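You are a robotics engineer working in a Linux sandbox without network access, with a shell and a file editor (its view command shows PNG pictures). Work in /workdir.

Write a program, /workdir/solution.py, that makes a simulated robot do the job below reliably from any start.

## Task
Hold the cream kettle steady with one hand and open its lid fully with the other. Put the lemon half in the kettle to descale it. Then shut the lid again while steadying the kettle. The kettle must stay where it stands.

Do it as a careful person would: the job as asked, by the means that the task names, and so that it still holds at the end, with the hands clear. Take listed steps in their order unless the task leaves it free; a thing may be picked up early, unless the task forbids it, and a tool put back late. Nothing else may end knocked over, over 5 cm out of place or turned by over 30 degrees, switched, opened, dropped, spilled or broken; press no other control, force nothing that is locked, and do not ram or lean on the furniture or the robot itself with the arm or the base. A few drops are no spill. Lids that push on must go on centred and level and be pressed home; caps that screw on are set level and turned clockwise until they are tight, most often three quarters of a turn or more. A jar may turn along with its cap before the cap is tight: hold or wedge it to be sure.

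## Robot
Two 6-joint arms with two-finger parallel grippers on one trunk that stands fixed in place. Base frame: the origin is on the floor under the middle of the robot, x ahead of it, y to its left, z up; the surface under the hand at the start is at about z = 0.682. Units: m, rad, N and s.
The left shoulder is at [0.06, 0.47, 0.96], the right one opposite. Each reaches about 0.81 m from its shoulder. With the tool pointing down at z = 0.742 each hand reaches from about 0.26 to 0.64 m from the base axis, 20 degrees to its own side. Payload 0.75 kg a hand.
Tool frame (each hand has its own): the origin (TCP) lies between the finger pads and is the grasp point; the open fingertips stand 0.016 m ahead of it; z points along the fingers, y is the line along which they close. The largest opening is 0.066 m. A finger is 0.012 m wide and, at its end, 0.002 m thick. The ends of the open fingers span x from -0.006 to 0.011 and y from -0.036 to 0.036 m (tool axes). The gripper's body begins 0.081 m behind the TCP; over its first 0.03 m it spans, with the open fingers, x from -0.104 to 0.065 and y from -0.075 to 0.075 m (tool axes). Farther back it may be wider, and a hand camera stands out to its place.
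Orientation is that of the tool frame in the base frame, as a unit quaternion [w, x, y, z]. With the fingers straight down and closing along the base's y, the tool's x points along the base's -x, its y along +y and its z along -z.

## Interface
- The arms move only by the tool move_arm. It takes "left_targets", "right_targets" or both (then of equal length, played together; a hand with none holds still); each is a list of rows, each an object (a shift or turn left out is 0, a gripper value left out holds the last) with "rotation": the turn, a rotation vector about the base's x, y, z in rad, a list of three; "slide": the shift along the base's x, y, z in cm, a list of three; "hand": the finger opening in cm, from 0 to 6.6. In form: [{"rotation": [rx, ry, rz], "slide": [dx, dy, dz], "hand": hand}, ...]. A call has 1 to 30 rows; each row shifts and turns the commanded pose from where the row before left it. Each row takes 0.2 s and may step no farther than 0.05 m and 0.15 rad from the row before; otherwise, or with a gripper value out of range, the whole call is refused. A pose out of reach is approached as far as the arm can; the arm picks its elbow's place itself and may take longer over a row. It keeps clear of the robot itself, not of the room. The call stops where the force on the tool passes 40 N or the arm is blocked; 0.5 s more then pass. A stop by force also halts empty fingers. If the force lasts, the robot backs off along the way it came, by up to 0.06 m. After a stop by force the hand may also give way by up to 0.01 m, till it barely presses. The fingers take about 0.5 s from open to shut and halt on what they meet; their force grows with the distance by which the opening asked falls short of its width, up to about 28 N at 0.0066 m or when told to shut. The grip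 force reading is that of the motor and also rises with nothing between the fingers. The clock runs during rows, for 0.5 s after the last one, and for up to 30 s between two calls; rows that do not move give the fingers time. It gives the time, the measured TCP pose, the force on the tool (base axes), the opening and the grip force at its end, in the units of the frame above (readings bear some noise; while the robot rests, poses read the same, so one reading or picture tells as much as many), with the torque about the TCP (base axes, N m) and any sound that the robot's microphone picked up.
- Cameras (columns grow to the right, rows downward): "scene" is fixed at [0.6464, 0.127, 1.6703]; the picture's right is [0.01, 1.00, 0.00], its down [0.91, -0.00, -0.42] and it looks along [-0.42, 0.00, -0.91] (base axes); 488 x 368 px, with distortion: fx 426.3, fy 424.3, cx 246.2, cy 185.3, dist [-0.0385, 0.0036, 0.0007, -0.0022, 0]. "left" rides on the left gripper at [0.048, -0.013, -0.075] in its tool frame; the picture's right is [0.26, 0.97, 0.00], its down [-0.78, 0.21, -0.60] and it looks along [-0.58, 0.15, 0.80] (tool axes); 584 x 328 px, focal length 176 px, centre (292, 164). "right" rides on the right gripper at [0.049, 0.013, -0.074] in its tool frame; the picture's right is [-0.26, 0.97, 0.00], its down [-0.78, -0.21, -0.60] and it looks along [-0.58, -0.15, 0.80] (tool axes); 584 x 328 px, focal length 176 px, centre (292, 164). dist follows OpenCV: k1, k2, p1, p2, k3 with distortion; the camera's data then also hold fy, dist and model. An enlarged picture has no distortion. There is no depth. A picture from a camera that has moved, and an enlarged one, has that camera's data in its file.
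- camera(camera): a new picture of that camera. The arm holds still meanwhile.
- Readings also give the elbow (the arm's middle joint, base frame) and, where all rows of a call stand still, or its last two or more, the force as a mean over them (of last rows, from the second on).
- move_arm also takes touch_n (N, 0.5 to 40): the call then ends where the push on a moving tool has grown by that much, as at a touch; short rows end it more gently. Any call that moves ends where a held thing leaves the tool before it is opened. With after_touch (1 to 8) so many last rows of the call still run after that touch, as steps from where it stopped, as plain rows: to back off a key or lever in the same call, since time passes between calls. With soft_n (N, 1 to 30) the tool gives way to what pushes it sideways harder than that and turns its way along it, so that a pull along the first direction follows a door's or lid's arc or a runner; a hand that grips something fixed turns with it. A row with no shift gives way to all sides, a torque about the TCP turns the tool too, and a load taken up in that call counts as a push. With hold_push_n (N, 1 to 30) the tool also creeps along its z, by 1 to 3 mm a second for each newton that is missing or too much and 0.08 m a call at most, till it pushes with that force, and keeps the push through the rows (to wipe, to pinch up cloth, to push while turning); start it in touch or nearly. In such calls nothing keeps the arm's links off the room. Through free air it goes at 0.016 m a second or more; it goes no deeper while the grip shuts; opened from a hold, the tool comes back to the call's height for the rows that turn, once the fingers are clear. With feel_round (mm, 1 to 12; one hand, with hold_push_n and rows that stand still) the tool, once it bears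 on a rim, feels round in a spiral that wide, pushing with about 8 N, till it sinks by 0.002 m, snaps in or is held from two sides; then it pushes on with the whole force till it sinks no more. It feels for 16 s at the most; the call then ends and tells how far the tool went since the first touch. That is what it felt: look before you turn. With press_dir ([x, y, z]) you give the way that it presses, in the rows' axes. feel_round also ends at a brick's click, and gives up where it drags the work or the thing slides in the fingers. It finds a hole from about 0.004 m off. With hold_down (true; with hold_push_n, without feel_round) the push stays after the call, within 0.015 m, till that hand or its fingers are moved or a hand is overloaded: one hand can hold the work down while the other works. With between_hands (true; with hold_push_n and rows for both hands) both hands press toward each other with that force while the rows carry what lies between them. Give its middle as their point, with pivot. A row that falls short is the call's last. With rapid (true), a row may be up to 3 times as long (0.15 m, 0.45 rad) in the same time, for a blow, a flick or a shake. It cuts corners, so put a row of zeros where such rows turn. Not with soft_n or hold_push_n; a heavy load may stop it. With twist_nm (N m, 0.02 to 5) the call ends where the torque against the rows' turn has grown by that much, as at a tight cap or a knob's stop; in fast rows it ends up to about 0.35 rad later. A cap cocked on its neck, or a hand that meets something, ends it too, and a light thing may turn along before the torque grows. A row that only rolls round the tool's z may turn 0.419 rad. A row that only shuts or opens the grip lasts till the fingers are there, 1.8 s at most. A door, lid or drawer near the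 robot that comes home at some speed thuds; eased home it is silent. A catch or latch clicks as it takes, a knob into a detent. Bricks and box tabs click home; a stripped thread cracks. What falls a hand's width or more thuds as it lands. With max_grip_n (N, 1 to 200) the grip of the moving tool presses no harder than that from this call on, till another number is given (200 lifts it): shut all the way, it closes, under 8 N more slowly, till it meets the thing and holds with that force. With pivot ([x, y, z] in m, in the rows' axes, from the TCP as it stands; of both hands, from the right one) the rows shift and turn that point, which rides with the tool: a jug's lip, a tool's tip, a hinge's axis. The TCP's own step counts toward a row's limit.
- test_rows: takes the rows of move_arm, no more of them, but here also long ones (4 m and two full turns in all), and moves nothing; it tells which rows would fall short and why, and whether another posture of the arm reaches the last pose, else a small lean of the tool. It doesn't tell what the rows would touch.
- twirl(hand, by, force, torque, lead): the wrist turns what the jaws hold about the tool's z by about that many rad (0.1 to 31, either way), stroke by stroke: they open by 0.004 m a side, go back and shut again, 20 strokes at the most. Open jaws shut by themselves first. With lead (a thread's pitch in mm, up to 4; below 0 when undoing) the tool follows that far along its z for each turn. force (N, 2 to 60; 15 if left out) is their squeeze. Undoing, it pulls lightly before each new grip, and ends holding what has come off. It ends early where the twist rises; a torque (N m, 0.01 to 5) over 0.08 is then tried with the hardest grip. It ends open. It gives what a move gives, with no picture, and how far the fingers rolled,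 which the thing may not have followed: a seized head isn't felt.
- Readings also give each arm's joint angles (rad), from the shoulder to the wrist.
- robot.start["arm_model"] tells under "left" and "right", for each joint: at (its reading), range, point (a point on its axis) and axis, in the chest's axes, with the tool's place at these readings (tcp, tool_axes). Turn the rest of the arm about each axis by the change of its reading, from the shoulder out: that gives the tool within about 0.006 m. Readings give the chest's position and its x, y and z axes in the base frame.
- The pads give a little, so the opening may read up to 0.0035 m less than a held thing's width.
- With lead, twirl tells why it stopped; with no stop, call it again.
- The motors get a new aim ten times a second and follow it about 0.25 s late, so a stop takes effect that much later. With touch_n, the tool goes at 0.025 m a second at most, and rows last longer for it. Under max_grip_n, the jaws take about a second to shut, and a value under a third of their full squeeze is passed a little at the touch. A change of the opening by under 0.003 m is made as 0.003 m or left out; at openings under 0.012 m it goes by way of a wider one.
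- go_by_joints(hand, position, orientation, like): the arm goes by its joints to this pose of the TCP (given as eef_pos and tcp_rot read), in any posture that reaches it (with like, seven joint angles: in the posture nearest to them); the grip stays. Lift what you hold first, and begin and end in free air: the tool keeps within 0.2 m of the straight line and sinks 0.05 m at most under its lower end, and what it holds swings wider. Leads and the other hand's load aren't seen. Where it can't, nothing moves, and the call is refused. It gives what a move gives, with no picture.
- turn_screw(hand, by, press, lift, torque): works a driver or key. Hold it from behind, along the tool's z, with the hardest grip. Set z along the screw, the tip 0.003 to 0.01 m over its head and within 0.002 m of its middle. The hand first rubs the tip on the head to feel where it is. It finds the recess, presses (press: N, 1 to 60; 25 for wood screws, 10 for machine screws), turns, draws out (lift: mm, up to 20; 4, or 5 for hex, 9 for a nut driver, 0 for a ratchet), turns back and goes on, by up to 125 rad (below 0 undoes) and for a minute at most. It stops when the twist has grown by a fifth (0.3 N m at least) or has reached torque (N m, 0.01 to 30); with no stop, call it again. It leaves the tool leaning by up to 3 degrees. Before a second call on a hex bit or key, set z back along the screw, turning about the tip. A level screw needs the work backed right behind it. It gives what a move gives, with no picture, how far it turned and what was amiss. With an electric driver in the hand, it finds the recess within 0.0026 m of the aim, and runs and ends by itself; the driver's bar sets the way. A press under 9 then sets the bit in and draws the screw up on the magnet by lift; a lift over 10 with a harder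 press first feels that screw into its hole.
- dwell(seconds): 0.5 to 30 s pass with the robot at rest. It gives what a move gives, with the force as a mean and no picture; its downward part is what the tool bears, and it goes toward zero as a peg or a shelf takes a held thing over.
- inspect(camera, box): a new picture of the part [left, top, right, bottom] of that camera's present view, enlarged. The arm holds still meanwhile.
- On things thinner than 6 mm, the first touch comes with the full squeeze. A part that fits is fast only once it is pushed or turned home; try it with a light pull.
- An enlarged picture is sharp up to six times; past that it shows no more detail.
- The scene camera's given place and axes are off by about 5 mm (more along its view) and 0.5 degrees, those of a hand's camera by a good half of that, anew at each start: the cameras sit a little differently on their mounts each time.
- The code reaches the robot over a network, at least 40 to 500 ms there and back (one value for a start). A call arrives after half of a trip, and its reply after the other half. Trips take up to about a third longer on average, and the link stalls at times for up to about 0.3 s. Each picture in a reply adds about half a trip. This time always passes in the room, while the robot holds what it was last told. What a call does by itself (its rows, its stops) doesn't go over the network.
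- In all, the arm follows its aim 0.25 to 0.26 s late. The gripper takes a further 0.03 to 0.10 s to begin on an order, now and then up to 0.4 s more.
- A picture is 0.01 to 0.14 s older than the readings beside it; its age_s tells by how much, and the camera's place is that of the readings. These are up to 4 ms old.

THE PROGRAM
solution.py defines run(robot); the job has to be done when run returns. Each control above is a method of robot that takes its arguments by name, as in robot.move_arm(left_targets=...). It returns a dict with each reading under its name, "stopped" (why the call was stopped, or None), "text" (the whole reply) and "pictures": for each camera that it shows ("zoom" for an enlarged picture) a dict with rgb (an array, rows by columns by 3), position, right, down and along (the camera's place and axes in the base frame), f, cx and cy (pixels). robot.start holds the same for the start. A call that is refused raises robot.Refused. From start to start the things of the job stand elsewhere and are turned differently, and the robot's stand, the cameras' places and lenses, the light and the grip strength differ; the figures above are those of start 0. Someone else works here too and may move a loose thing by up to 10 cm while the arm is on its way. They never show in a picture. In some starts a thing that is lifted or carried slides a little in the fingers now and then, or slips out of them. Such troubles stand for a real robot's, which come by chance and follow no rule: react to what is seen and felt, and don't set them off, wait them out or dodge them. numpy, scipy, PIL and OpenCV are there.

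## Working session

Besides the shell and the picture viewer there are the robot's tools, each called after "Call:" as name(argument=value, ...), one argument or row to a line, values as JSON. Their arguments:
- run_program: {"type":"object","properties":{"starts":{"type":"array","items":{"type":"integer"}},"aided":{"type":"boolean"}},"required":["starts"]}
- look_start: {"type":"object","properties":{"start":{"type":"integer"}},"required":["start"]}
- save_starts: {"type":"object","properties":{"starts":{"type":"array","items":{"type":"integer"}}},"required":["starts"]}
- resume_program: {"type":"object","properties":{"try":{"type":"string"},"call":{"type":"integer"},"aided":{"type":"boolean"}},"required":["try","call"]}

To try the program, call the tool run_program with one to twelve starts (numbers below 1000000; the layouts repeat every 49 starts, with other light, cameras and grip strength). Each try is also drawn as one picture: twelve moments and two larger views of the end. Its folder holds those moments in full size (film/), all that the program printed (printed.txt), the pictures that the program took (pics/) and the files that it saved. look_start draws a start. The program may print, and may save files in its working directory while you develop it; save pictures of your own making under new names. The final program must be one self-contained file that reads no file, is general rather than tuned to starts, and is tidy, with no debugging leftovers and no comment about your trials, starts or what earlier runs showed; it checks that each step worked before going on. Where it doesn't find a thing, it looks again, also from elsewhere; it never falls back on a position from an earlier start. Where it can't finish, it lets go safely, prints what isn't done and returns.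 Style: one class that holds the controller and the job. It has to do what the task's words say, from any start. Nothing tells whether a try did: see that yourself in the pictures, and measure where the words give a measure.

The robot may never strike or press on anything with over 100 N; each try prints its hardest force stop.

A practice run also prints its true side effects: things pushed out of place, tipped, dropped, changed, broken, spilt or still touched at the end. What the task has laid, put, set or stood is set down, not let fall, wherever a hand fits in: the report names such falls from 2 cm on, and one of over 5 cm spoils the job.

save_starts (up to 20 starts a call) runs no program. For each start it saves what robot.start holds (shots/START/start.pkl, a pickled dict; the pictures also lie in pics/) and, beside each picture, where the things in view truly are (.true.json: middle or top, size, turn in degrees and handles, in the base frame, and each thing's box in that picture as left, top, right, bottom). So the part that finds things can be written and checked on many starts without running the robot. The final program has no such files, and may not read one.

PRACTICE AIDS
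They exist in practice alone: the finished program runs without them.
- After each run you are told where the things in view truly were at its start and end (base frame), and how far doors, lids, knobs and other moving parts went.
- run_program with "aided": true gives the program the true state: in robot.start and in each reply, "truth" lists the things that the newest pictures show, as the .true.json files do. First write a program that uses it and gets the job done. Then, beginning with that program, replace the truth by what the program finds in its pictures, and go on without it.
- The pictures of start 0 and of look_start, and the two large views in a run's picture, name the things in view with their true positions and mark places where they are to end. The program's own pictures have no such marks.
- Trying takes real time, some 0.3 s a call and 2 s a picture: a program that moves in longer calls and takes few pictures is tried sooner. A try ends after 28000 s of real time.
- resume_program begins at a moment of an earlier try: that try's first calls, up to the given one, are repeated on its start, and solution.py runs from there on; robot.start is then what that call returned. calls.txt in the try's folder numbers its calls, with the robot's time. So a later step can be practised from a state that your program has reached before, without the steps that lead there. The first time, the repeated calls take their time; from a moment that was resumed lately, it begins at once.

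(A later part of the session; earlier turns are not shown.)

View /workdir/dev/m1.png

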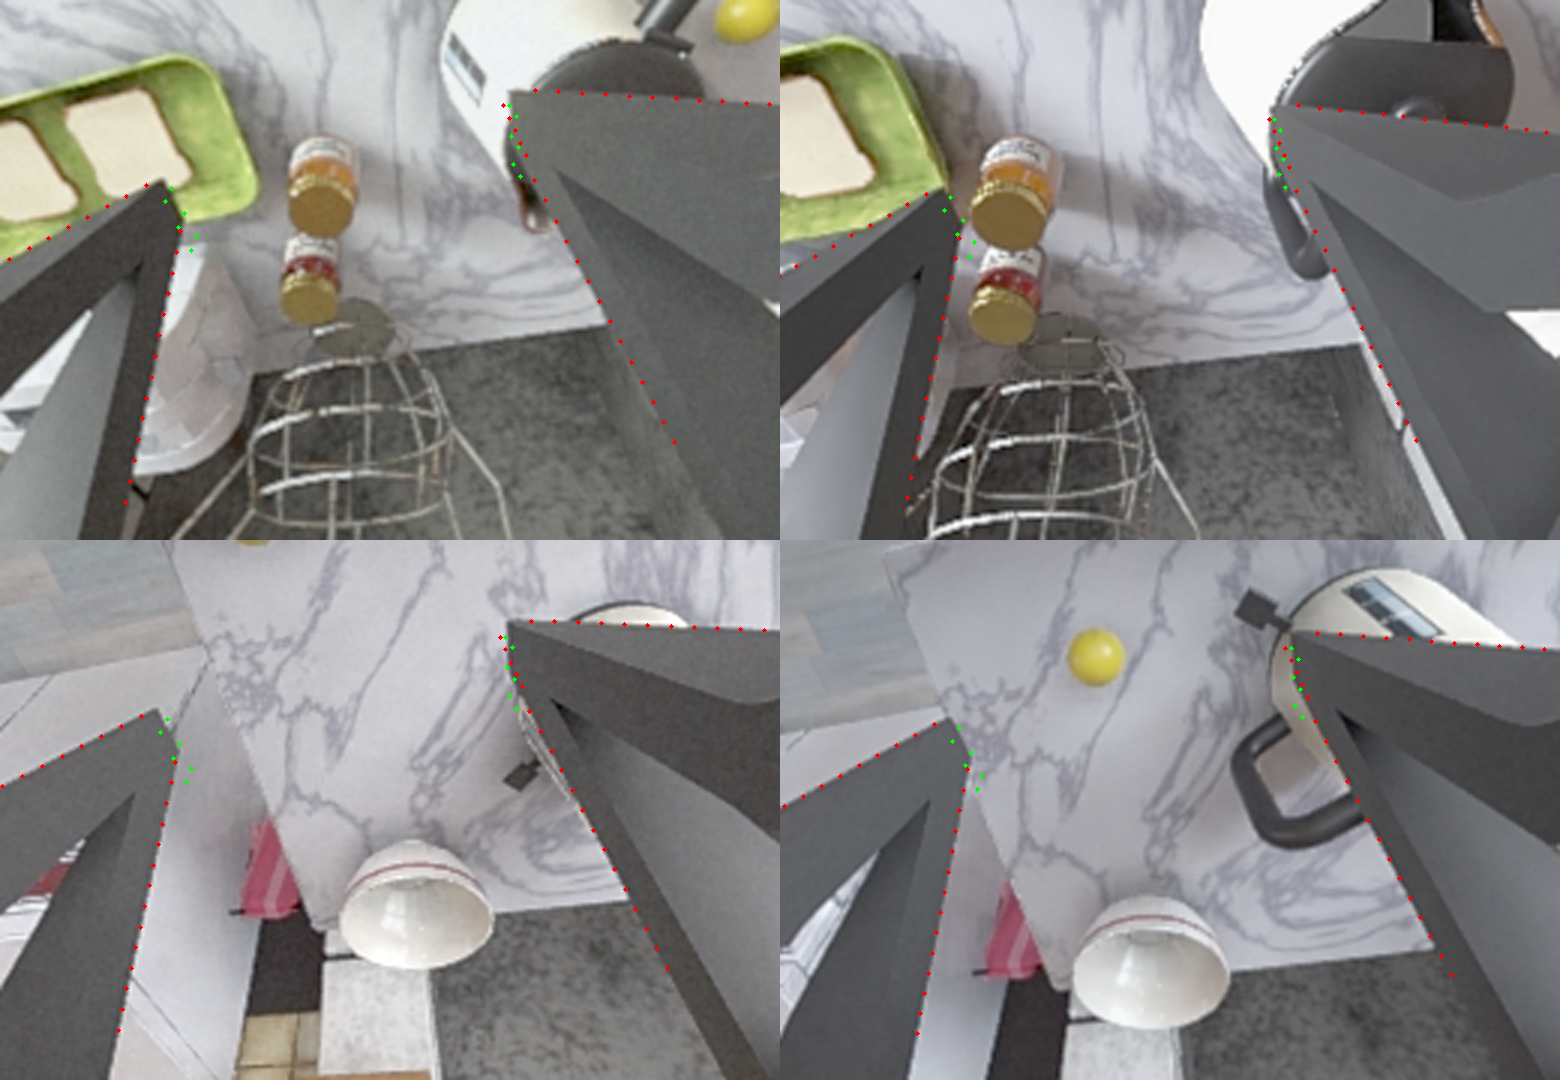

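```bash
cd /workdir; ls; ls src dev; cat src/a_geometry.py
```

```text
dev
pics
runs
shots
solution.py
src
start0
dev:
__pycache__
errm.py
fing.pkl
fing.py
fitall.py
fits.pkl
ims.pkl
kin.py
layouts.py
lib.py
list.py
m1.png
m2.png
mont.py
ov.py
plans.py
rect.py
rect2.py
shape.pkl
shape.py
sysid.py
tau.py
vis.py

src:
a_geometry.py
b_planner.py
"""Steady a kettle, open its lid, put a lemon half in it and shut the lid again.

One hand holds the kettle's handle. The other swings the lid by its knob or, where it cannot reach
behind the open lid, frees the catch by the knob and lifts the lid from below with one finger.
Outline models matched to the pictures give the places of the things and the errors of the arms.

Kettle axes: the origin is on the counter under the middle of the body, x points to the handle,
y runs along the hinge and z is up. Units are m, rad and N.
"""
from types import SimpleNamespace

import cv2
import numpy as np
from scipy.spatial.distance import cdist
from scipy.spatial.transform import Rotation

# ---------------------------------------------------------------- the robot

HANDS = ("left", "right")
OTHER = {"left": "right", "right": "left"}
SIDE = {"left": 1.0, "right": -1.0}
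SHOULDER = {hand: np.array([0.06, 0.47 * SIDE[hand], 0.96]) for hand in HANDS}
UPPER_ARM = np.array([0.06, 0.0, 0.3])
FOREARM, TOOL = 0.3, 0.2
JOINT_LOW = np.array([-3.054, -1.815, 0.035, -3.054, -1.833, -3.054])
JOINT_HIGH = np.array([3.054, 1.222, 3.107, 3.054, 2.199, 3.054])
STIFFNESS = np.array([110.0, 145.0, 200.0, 40.0, 40.0, 10.0])  # N m / rad
PLAY = np.array([0.004, 0.017, 0.011, 0.004, 0.006, 0.006])  # how far friction lets a joint lag
WIDE = 0.066
FINGERTIP = 0.015
COUNTER = 0.682
CLUTTER_TOP, CLUTTER_BACK = 0.79, 0.72  # the arms keep above and in front of the other things
BOARD_FRONT, BOARD_TOP = 0.18, 0.833  # the board that carries the arms
X, Y, Z = np.eye(3)

# Balls that fill a finger from its tip back, as x, y beyond the pad, z and radius in tool axes.
FINGER_BALLS = np.array(
    [[0.001, 0.002, 0.011, 0.005]]
    + [[side * x, y, z, radius] for x, y, z, radius in (
        (0.006, 0.004, 0.0, 0.005), (0.010, 0.007, -0.015, 0.007),
        (0.013, 0.011, -0.032, 0.011), (0.016, 0.015, -0.055, 0.017)) for side in (1, -1)])
PALM_BALLS = np.array(
    [[x, y, -0.089, 0.021] for x in (-0.014, 0.014) for y in (-0.06, -0.03, 0.0, 0.03, 0.06)]
    + [[0.05, y, -0.086, 0.021] for y in (-0.014, 0.014)]
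    + [[-0.008, y, -0.12, 0.035] for y in (-0.015, 0.015)]
    + [[-0.055, 0.0, -0.112, 0.028], [-0.083, 0.0, -0.112, 0.032], [0.0, 0.0, -0.16, 0.04]])
BALL_RADII = np.r_[np.repeat(FINGER_BALLS[:, 3], 2), PALM_BALLS[:, 3], np.full(9, 0.047)]
TIP_BALLS = 10  # so many balls at the head of the list make up the ends of the two fingers

# ---------------------------------------------------------------- the things

BODY_HEIGHTS = np.array([0.0134, 0.05, 0.11, 0.1915])
BODY_RADII = np.array([0.0775, 0.0769, 0.0664, 0.0598])
RIM_RADIUS, RIM_TOP = 0.0576, 0.196
LID_RADIUS, LID_FRONT, LID_BOTTOM, LID_TOP = 0.0584, -0.047, 0.189, 0.204
HINGE = np.array([0.0615, 0.0, 0.199])
KNOB, KNOB_RADIUS = np.array([-0.0129, 0.0, 0.2235]), 0.0118
SPOUT = np.array([-0.064, 0.0, 0.183])
SWITCH = np.array([0.05, -0.087, 0.022])
HANDLE_RADIUS = 0.0108
HANDLE_KNOTS = np.array([[0.055, 0.1758], [0.08, 0.1795], [0.1048, 0.1781], [0.1132, 0.173],
                         [0.1182, 0.1647], [0.122, 0.1412], [0.1251, 0.0896], [0.1211, 0.0575],
                         [0.1135, 0.0485], [0.1015, 0.0441], [0.07, 0.0394]])
AJAR, OPEN = np.radians(2.9), np.radians(82.0)  # resting on the catch; against the stop
LEMON_RADIUS = 0.0265


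class Setback(Exception):
    pass


# ---------------------------------------------------------------- geometry

def unit(vectors):
    vectors = np.asarray(vectors, float)
    return vectors / np.maximum(np.linalg.norm(vectors, axis=-1, keepdims=True), 1e-12)


def spin(axis, angle):
    """Rotation matrices about the x, y or z axis (0, 1, 2) for an array of angles."""
    angle = np.asarray(angle, float)
    a, b = (axis + 1) % 3, (axis + 2) % 3
    turn = np.zeros(angle.shape + (3, 3))
    turn[..., axis, axis] = 1.0
    turn[..., a, a] = turn[..., b, b] = np.cos(angle)
    turn[..., b, a] = np.sin(angle)
    turn[..., a, b] = -np.sin(angle)
    return turn


def turned(turn, vectors):
    return (turn @ np.asarray(vectors, float)[..., None])[..., 0]


def turn_between(start, end):
    return Rotation.from_matrix(end @ start.T).as_rotvec()


def resample(curve, count):
    """Evenly spaced points along a polyline."""
    length = np.r_[0.0, np.cumsum(np.linalg.norm(np.diff(curve, axis=0), axis=1))]
    at = np.linspace(0.0, length[-1], count)
    return np.stack([np.interp(at, length, column) for column in curve.T], axis=1)


HANDLE = resample(np.insert(HANDLE_KNOTS, 1, 0.0, axis=1), 46)
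HANDLE_TANGENTS = unit(np.gradient(HANDLE, axis=0))


def swung(points, angle):
    """Where points of the shut lid lie when the lid is open by this angle."""
    return HINGE + turned(spin(1, angle), points - HINGE)


def tool_turn(azimuth, elevation, flip, across=Z):
    """The tool's axes when it comes from this direction and closes at right angles to `across`."""
    z = -np.stack(np.broadcast_arrays(np.cos(elevation) * np.cos(azimuth),
                                      np.cos(elevation) * np.sin(azimuth), np.sin(elevation)), -1)
    y = unit(np.cross(across, z)) * np.asarray(flip)[..., None]
    return np.stack([np.cross(y, z), y, z], axis=-1)


def grid(*axes):
    return [values.ravel() for values in np.meshgrid(*axes, indexing="ij")]


# ---------------------------------------------------------------- kinematics

def forward(hand, joints):
    """The TCP, the tool's axes, the elbow and the wrist for joint vectors."""
    waist, shoulder, elbow, roll, pitch, twist = np.moveaxis(joints, -1, 0)
    turn = spin(2, waist) @ spin(1, shoulder)
    elbow_at = SHOULDER[hand] + turn @ UPPER_ARM
    turn = turn @ spin(1, elbow)
    wrist_at = elbow_at + FOREARM * turn[..., 2]
    turn = turn @ spin(2, roll) @ spin(1, pitch) @ spin(2, twist)
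    return wrist_at + TOOL * turn[..., 2], turn, elbow_at, wrist_at


def inverse(hand, position, turn, bend):
    """Joint vectors for tool poses, the wrist bent to this side (1 or -1); NaN out of reach."""
    wrist = position - TOOL * turn[..., 2] - SHOULDER[hand]
    upper, crook = np.linalg.norm(UPPER_ARM), np.arctan2(UPPER_ARM[0], UPPER_ARM[2])
    cosine = ((wrist ** 2).sum(-1) - upper ** 2 - FOREARM ** 2) / (2 * upper * FOREARM)
    fold = np.arccos(np.where(np.abs(cosine) <= 1, cosine, np.nan))
    waist = np.arctan2(wrist[..., 1], wrist[..., 0])
    lean = (np.arctan2(np.hypot(wrist[..., 0], wrist[..., 1]), wrist[..., 2])
            - np.arctan2(FOREARM * np.sin(fold), upper + FOREARM * np.cos(fold)))
    rest = np.swapaxes(spin(2, waist) @ spin(1, lean + fold), -1, -2) @ turn
    return np.stack([waist, lean - crook, fold + crook,
                     np.arctan2(bend * rest[..., 1, 2], bend * rest[..., 0, 2]),
                     bend * np.arccos(np.clip(rest[..., 2, 2], -1, 1)),
                     np.arctan2(bend * rest[..., 2, 1], -bend * rest[..., 2, 0])], axis=-1)


def jacobian(hand, joints):
    """How the TCP moves with each joint."""
    moved = forward(hand, joints + 1e-6 * np.eye(6))[0]
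    return (moved - forward(hand, joints)[0]).T / 1e-6


def limit_room(joints):
    return np.minimum(joints - JOINT_LOW, JOINT_HIGH - joints).min(-1)


# ---------------------------------------------------------------- clearances

def arm_balls(hand, joints, gap):
    """Centres of the balls (see BALL_RADII) that fill the gripper and the arm."""
    position, turn, elbow, wrist = forward(hand, joints)
    sides = np.tile([1.0, -1.0], len(FINGER_BALLS))[:, None]
    fingers = np.repeat(FINGER_BALLS[:, :3], 2, axis=0) * (X + Z + sides * Y)
    fingers = fingers + sides * Y * np.broadcast_to(gap, joints.shape[:-1])[..., None, None] / 2
    palm = np.broadcast_to(PALM_BALLS[:, :3], joints.shape[:-1] + (len(PALM_BALLS), 3))
    gripper = np.concatenate([fingers, palm], -2) @ np.swapaxes(turn, -1, -2) + position[..., None, :]
    links = [wrist + (elbow - wrist) * share for share in np.linspace(0.0, 1.0, 7)]
    links += [elbow + (SHOULDER[hand] - elbow) * share for share in (0.25, 0.5)]
    return np.concatenate([gripper, np.stack(links, -2)], -2)


def kettle_distance(points, lid):
    """Distance from points in kettle axes to the kettle with its lid at this angle."""
    radius, height = np.hypot(points[..., 0], points[..., 1]), points[..., 2]
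    wall = np.hypot(radius - np.interp(height, BODY_HEIGHTS, BODY_RADII),
                    np.maximum(height - RIM_TOP, 0.0))
    shut = swung(points, -np.asarray(lid))
    beside = np.maximum(np.hypot(shut[..., 0], shut[..., 1]) - LID_RADIUS, LID_FRONT - shut[..., 0])
    beyond = np.maximum(shut[..., 2] - LID_TOP, LID_BOTTOM - shut[..., 2])
    disc = np.hypot(np.maximum(beside, 0.0), np.maximum(beyond, 0.0))
    handle = cdist(points.reshape(-1, 3), HANDLE[::2]).min(1).reshape(radius.shape) - HANDLE_RADIUS
    return np.min([wall, disc, handle, np.linalg.norm(shut - KNOB, axis=-1) - KNOB_RADIUS,
                   np.linalg.norm(points - SPOUT, axis=-1) - 0.014,
                   np.linalg.norm(points - SWITCH, axis=-1) - 0.045], axis=0)


def room_distance(points):
    """Distance to the counter, the robot's board and the space left to the other things."""
    x, y, z = np.moveaxis(points, -1, 0)
    board = np.hypot(np.maximum(x - BOARD_FRONT, 0.0), np.maximum(z - BOARD_TOP, 0.0))
    outside = np.maximum(np.minimum(0.17 - y, 0.63 - x), 0.0)
    clutter = np.hypot(outside, np.maximum(z - CLUTTER_TOP, 0.0))
    return np.min([z - COUNTER, board, clutter, CLUTTER_BACK - x], axis=0)


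def clearance(balls, radii, kettle, lid):
    """The least room round each set of balls; `kettle` is its x, y and yaw."""
    local = (balls - [kettle[0], kettle[1], COUNTER]) @ spin(2, kettle[2])
    room = np.minimum(kettle_distance(local, np.asarray(lid)[..., None]), room_distance(balls))
    return (room - radii).min(-1)


def room_between(balls, others):
    """The least room between sets of balls of one arm and one set of the other."""
    gaps = (cdist(balls.reshape(-1, 3), others) - BALL_RADII).min(1)
    return (gaps.reshape(-1, len(BALL_RADII)) - BALL_RADII).min()


def shortfall(value, wanted, scale):
    return (np.maximum(wanted - value, 0.0) / scale) ** 2
```

```bash
cd /workdir; cat src/b_planner.py; cat dev/plans.py; cat dev/layouts.py
```

```text
# ---------------------------------------------------------------- grips

STANDOFF = 0.09
HANDLE_GAP, KNOB_GAP = 0.05, 0.05
DROP_POINT = np.array([-0.01, 0.0, RIM_TOP])

# The lifting finger's way as lid angle, distance from the hinge, and opening of the fingers.
LIFT_WAY = np.array([[1.0, 0.101, WIDE], [12.0, 0.097, WIDE], [25.0, 0.094, WIDE],
                     [45.0, 0.084, WIDE], [65.0, 0.08, WIDE], [84.0, 0.08, WIDE]])
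LOWER_WAY = np.array([[74.0, 0.066, WIDE], [74.0, 0.066, 0.04], [55.0, 0.068, 0.04],
                      [40.0, 0.08, WIDE], [25.0, 0.094, WIDE], [12.0, 0.098, WIDE], [2.0, 0.103, WIDE]])
SLOT = np.array([-0.053, 0.0, 0.2])  # between the rim and the lid's front edge, behind the spout


def to_base(kettle, position, turn):
    """Poses in kettle axes as poses in the base frame."""
    yaw = spin(2, kettle[2])
    return position @ yaw.T + [kettle[0], kettle[1], COUNTER], yaw @ turn


def backed(position, turn, distance):
    return position - np.asarray(distance)[..., None] * turn[..., 2], turn


def handle_pose(grip):
    turn = tool_turn(grip["azimuth"], grip["elevation"], grip["flip"], HANDLE_TANGENTS[grip["at"]])
    return backed(HANDLE[grip["at"]], turn, -0.003)


def knob_pose(grip, lid):
    """The tool on the knob; it turns with the lid by the share `follow`, the rest slips in the pads."""
    slip = (1 - grip["follow"]) * grip["sweep"] / 2
    normal = turned(spin(1, slip), Z)
    turn = spin(1, grip["follow"] * lid) @ tool_turn(grip["azimuth"], grip["elevation"], grip["flip"], normal)
    return backed(swung(KNOB, lid), turn, 0.005)


def finger_pose(grip, tip, gap, lid):
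    """The tool with one finger above the other and the lower one's tip at this point."""
    elevation = grip["elevation"] - grip["dip"] * np.clip(lid / OPEN * 2, 0.0, 1.0)
    level = tool_turn(grip["azimuth"], elevation, np.ones_like(elevation))
    lower = turned(level, FINGERTIP * Z + np.asarray(gap)[..., None] / 2 * X)
    return tip - lower, level @ spin(2, grip["flip"] * np.pi / 2)


def way_pose(grip, way):
    lid = np.radians(way[:, 0])
    tip = swung(HINGE - way[:, 1:2] * X + (LID_BOTTOM - HINGE[2]) * Z, lid)
    return finger_pose(grip, tip, way[:, 2], lid)


def lemon_pose(grip, lemon):
    """The tool with its fingertips just above the counter on both sides of the lemon."""
    turn = tool_turn(grip["azimuth"], grip["elevation"], grip["flip"])
    height = COUNTER + 0.003 + 0.008 * np.cos(grip["elevation"])
    tip = np.stack(np.broadcast_arrays(lemon[0], lemon[1], height), -1)
    return tip + 0.012 * turn[..., 2] * (X + Y) - FINGERTIP * turn[..., 2], turn


def drop_pose(grip):
    turn = tool_turn(grip["azimuth"], grip["elevation"], grip["flip"])
    return DROP_POINT + np.asarray(grip["height"])[..., None] * Z - 0.004 * turn[..., 2], turn


# ---------------------------------------------------------------- planning

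def candidates(**axes):
    """Every combination of these values, as columns that broadcast along a track."""
    return {name: values[:, None] for name, values in zip(axes, grid(*axes.values()))}


def joined(*poses):
    """Poses of all candidates, one after the other along the track."""
    shapes = [np.broadcast_shapes(position.shape[:-1], turn.shape[:-2]) for position, turn in poses]
    return (np.concatenate([np.broadcast_to(p, s + (3,)) for (p, _), s in zip(poses, shapes)], 1),
            np.concatenate([np.broadcast_to(t, s + (3, 3)) for (_, t), s in zip(poses, shapes)], 1))


def rank(hand, grips, track, gaps, lids, kettle, dislike, touching=0, keep=200):
    """The grips whose track the arm can follow clear of everything, best first."""
    dislike = np.broadcast_to(dislike, (len(track[0]), 1))[:, 0]
    joints = np.concatenate([inverse(hand, *track, bend) for bend in (1, -1)])
    stretch = np.linalg.norm(track[0] - TOOL * track[1][..., 2] - SHOULDER[hand], axis=-1).max(1)
    stretch, dislike = np.tile(stretch, 2), np.tile(dislike, 2)
    room, bent = limit_room(joints).min(1), np.abs(joints[..., 4]).min(1)
    smooth = np.abs(np.diff(joints, axis=1)).max((1, 2)) < 1.2
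    cost = (dislike + shortfall(-stretch, -0.51, 0.03) + shortfall(room, 0.45, 0.25)
            + shortfall(bent, 0.55, 0.2) + 0.03 * np.abs(joints[:, 0, [3, 5]]).sum(1))
    usable = np.flatnonzero(smooth & (stretch < 0.58) & (room > 0.12) & (bent > 0.22))
    usable = usable[np.argsort(cost[usable])[:4 * keep]]
    balls = arm_balls(hand, joints[usable], gaps)
    room = clearance(balls[..., touching:, :], BALL_RADII[touching:], kettle, lids).min(1, initial=1.0)
    cost = cost[usable] + shortfall(room, 0.012, 0.007)
    return [SimpleNamespace(hand=hand, cost=cost[k], joints=joints[usable[k]], balls=balls[k],
                            grip={name: column[usable[k] % len(column), 0] for name, column in grips.items()})
            for k in np.argsort(cost) if room[k] > 0.001][:keep]


def around(step):
    return np.radians(np.arange(0.0, 360.0, step))


def handle_plans(hand, kettle):
    grips = candidates(at=np.array([7, 10, 13, 16, 19, 22]), azimuth=around(15),
                       elevation=np.radians([0, 12, 24, 36, 48, 60, 75]), flip=np.array([1, -1]))
    pose = handle_pose(grips)
    slant = np.abs((pose[1][..., 2] * HANDLE_TANGENTS[grips["at"]]).sum(-1))
    track = joined(backed(*pose, STANDOFF), backed(*pose, 0.04), pose, pose)
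    dislike = shortfall(-slant, -0.4, 0.25) + 100 * (slant > 0.8) + 0.3 * (grips["flip"] < 0)
    return rank(hand, grips, to_base(kettle, *track), HANDLE_GAP, np.array([0.0, 0.0, 0.0, OPEN]), kettle, dislike, 2, 400)


def knob_plans(hand, kettle, sweep):
    """Grips on the knob that take the lid from shut to the angle `sweep`."""
    whole = sweep == OPEN
    grips = candidates(azimuth=around(12), elevation=np.radians([22, 30, 38, 46, 55, 65, 78]),
                       follow=np.array([0.0, 0.2, 0.4, 0.6, 0.8, 1.0] if whole else [0.0]),
                       flip=np.array([1, -1]), sweep=np.array([sweep]))
    lids = np.linspace(0.0, sweep, 7 if whole else 2)
    swing = knob_pose(grips, lids)
    track = joined(backed(*knob_pose(grips, lids[:1]), STANDOFF), swing,
                   backed(*knob_pose(grips, lids[-1:]), STANDOFF - 0.02))
    normals = turned(spin(1, lids), Z)
    skew = np.abs((swing[1][..., 1] * normals).sum(-1)).max(1, keepdims=True)
    rise = -(swing[1][..., 2] * normals).sum(-1).max(1, keepdims=True)
    dislike = (skew / 0.25) ** 2 + shortfall(rise, 0.5, 0.2) + 100 * ((skew > 0.45) | (rise < 0.25))
    return rank(hand, grips, to_base(kettle, *track), KNOB_GAP, np.r_[0.0, lids, sweep], kettle, dislike, 6)


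def finger_plans(hand, kettle):
    """Postures in which one finger gets under the lid's front edge and lifts it."""
    grips = candidates(azimuth=np.radians(np.arange(140, 221, 5)), elevation=np.radians([38, 42, 46, 50, 55]),
                       dip=np.radians([0, 8, 16, 24]), flip=np.array([1, -1]))
    entry = finger_pose(grips, SLOT, np.array([WIDE]), np.zeros(1))
    track = joined(backed(*entry, STANDOFF), entry, way_pose(grips, LIFT_WAY), way_pose(grips, LOWER_WAY[:3]))
    lids = np.radians(np.r_[3.0, 3.0, LIFT_WAY[:, 0], 82.0, 78.0, 55.0])
    gaps = np.r_[WIDE, WIDE, LIFT_WAY[:, 2], LOWER_WAY[:3, 2]]
    dislike = (((grips["azimuth"] - np.pi) / 0.35) ** 2 + shortfall(grips["elevation"], 0.87, 0.14)
               + shortfall(grips["elevation"] - grips["dip"], 0.65, 0.2))
    return rank(hand, grips, to_base(kettle, *track), gaps, lids, kettle, dislike, TIP_BALLS + 4)


def best_beside(plans, other):
    """The best of these plans that stays clear of the other arm's balls, with its cost there."""
    best, least = None, np.inf
    for plan in plans:
        if plan.cost >= least:
            break
        room = room_between(plan.balls, other)
        cost = plan.cost + shortfall(room, 0.035, 0.015)
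        if room > 0.008 and cost < least:
            best, least = plan, cost
    return best, least


def plan_lid(kettle):
    """Which hand holds the handle and how, and how the other one works the lid."""
    best = SimpleNamespace(cost=50.0, hold=None)
    for holder in HANDS:
        opener = OTHER[holder]
        ways = ([knob_plans(opener, kettle, OPEN)],
                [knob_plans(opener, kettle, 0.2), finger_plans(opener, kettle)])
        for hold in handle_plans(holder, kettle):
            for way in ways:
                cost = hold.cost + 3.0 * (len(way) - 1)
                if not all(way) or cost + sum(plans[0].cost for plans in way) >= best.cost:
                    continue
                chosen, costs = zip(*[best_beside(plans, hold.balls[-1]) for plans in way])
                if cost + sum(costs) < best.cost:
                    best = SimpleNamespace(cost=cost + sum(costs), hold=hold, knob=chosen[0],
                                           finger=chosen[1] if len(way) > 1 else None)
    return best if best.hold else None


def pick_plans(hand, kettle, lemon):
    grips = candidates(azimuth=around(10), elevation=np.radians([44, 50, 57, 65, 75, 85]), flip=np.array([1, -1]))
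    pose = lemon_pose(grips, lemon)
    track = joined(backed(*pose, STANDOFF + 0.02), backed(*pose, 0.05), pose, (pose[0] + 0.06 * Z, pose[1]))
    dislike = shortfall(grips["elevation"], 1.1, 0.35) + 0.5 * (grips["flip"] < 0)
    return rank(hand, grips, track, WIDE, OPEN, kettle, dislike, TIP_BALLS)


def drop_plans(hand, kettle):
    grips = candidates(azimuth=around(10), elevation=np.radians([10, 20, 30, 40, 50, 60, 72]),
                       height=np.array([-0.012, 0.0, 0.012, 0.024, 0.036]), flip=np.array([1, -1]))
    position, turn = drop_pose(grips)
    track = joined(backed(position + 0.05 * Z, turn, 0.07), (position + 0.05 * Z, turn), (position, turn))
    dislike = ((grips["height"] + 0.012) / 0.025) ** 2 + 0.5 * (grips["flip"] < 0)
    return rank(hand, grips, to_base(kettle, *track), WIDE, OPEN, kettle, dislike)


import sys,time;sys.path.insert(0,'/workdir/dev')
from layouts import layout
exec(open('/workdir/src/a_geometry.py').read()+open('/workdir/src/b_planner.py').read())
def g(p):
    if p is None: return '-'
    d=np.linalg.norm(forward(p.hand,p.joints)[3]-SHOULDER[p.hand],axis=1).max()
    return p.hand[0].upper()+'%.1f['%p.cost+','.join(f'{np.degrees(v):.0f}' if k in('azimuth','elevation','dip') else f'{v:g}' for k,v in p.grip.items() if k!='sweep')+']%.0f'%(d*1000)
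L=sorted(range(49),key=lambda s:layout(s)[0][2]) if len(sys.argv)<2 else map(int,sys.argv[1:])
for s in L:
    k,l=layout(s);t=time.time();P=plan_lid(k);t=time.time()-t;o=f'{s} {np.degrees(k[2]):.0f} '
    if P: o+=f'{P.cost:.1f} H {g(P.hold)} K {g(P.knob)} F {g(P.finger)}'
    for h in HANDS:
        a=pick_plans(h,k,l);b=drop_plans(h,k);o+=' |%s %s %s'%(h[0],'%.1f'%a[0].cost if a else '-','%.1f'%b[0].cost if b else '-')
        if P and h==P.knob.hand: o+=' (%.1f %.1f)'%(best_beside(a,P.hold.balls[-1])[1],best_beside(b,P.hold.balls[-1])[1])
    print(o,flush=True)
print(t)
import json,numpy as np
def layout(s):
    th={}
    for c in ['left','right','scene']:
        for t in json.load(open(f'/workdir/shots/{s}/pics/000_{c}.true.json'))['things']: th.setdefault(t['name'],t)
    k=th['kettle'];yaw=np.radians(k['yaw']);A=np.array(k['centre'][:2])-.0315*np.array([np.cos(yaw),np.sin(yaw)])
    return np.r_[A,yaw],np.array(th['lemon half']['centre'][:2])
```

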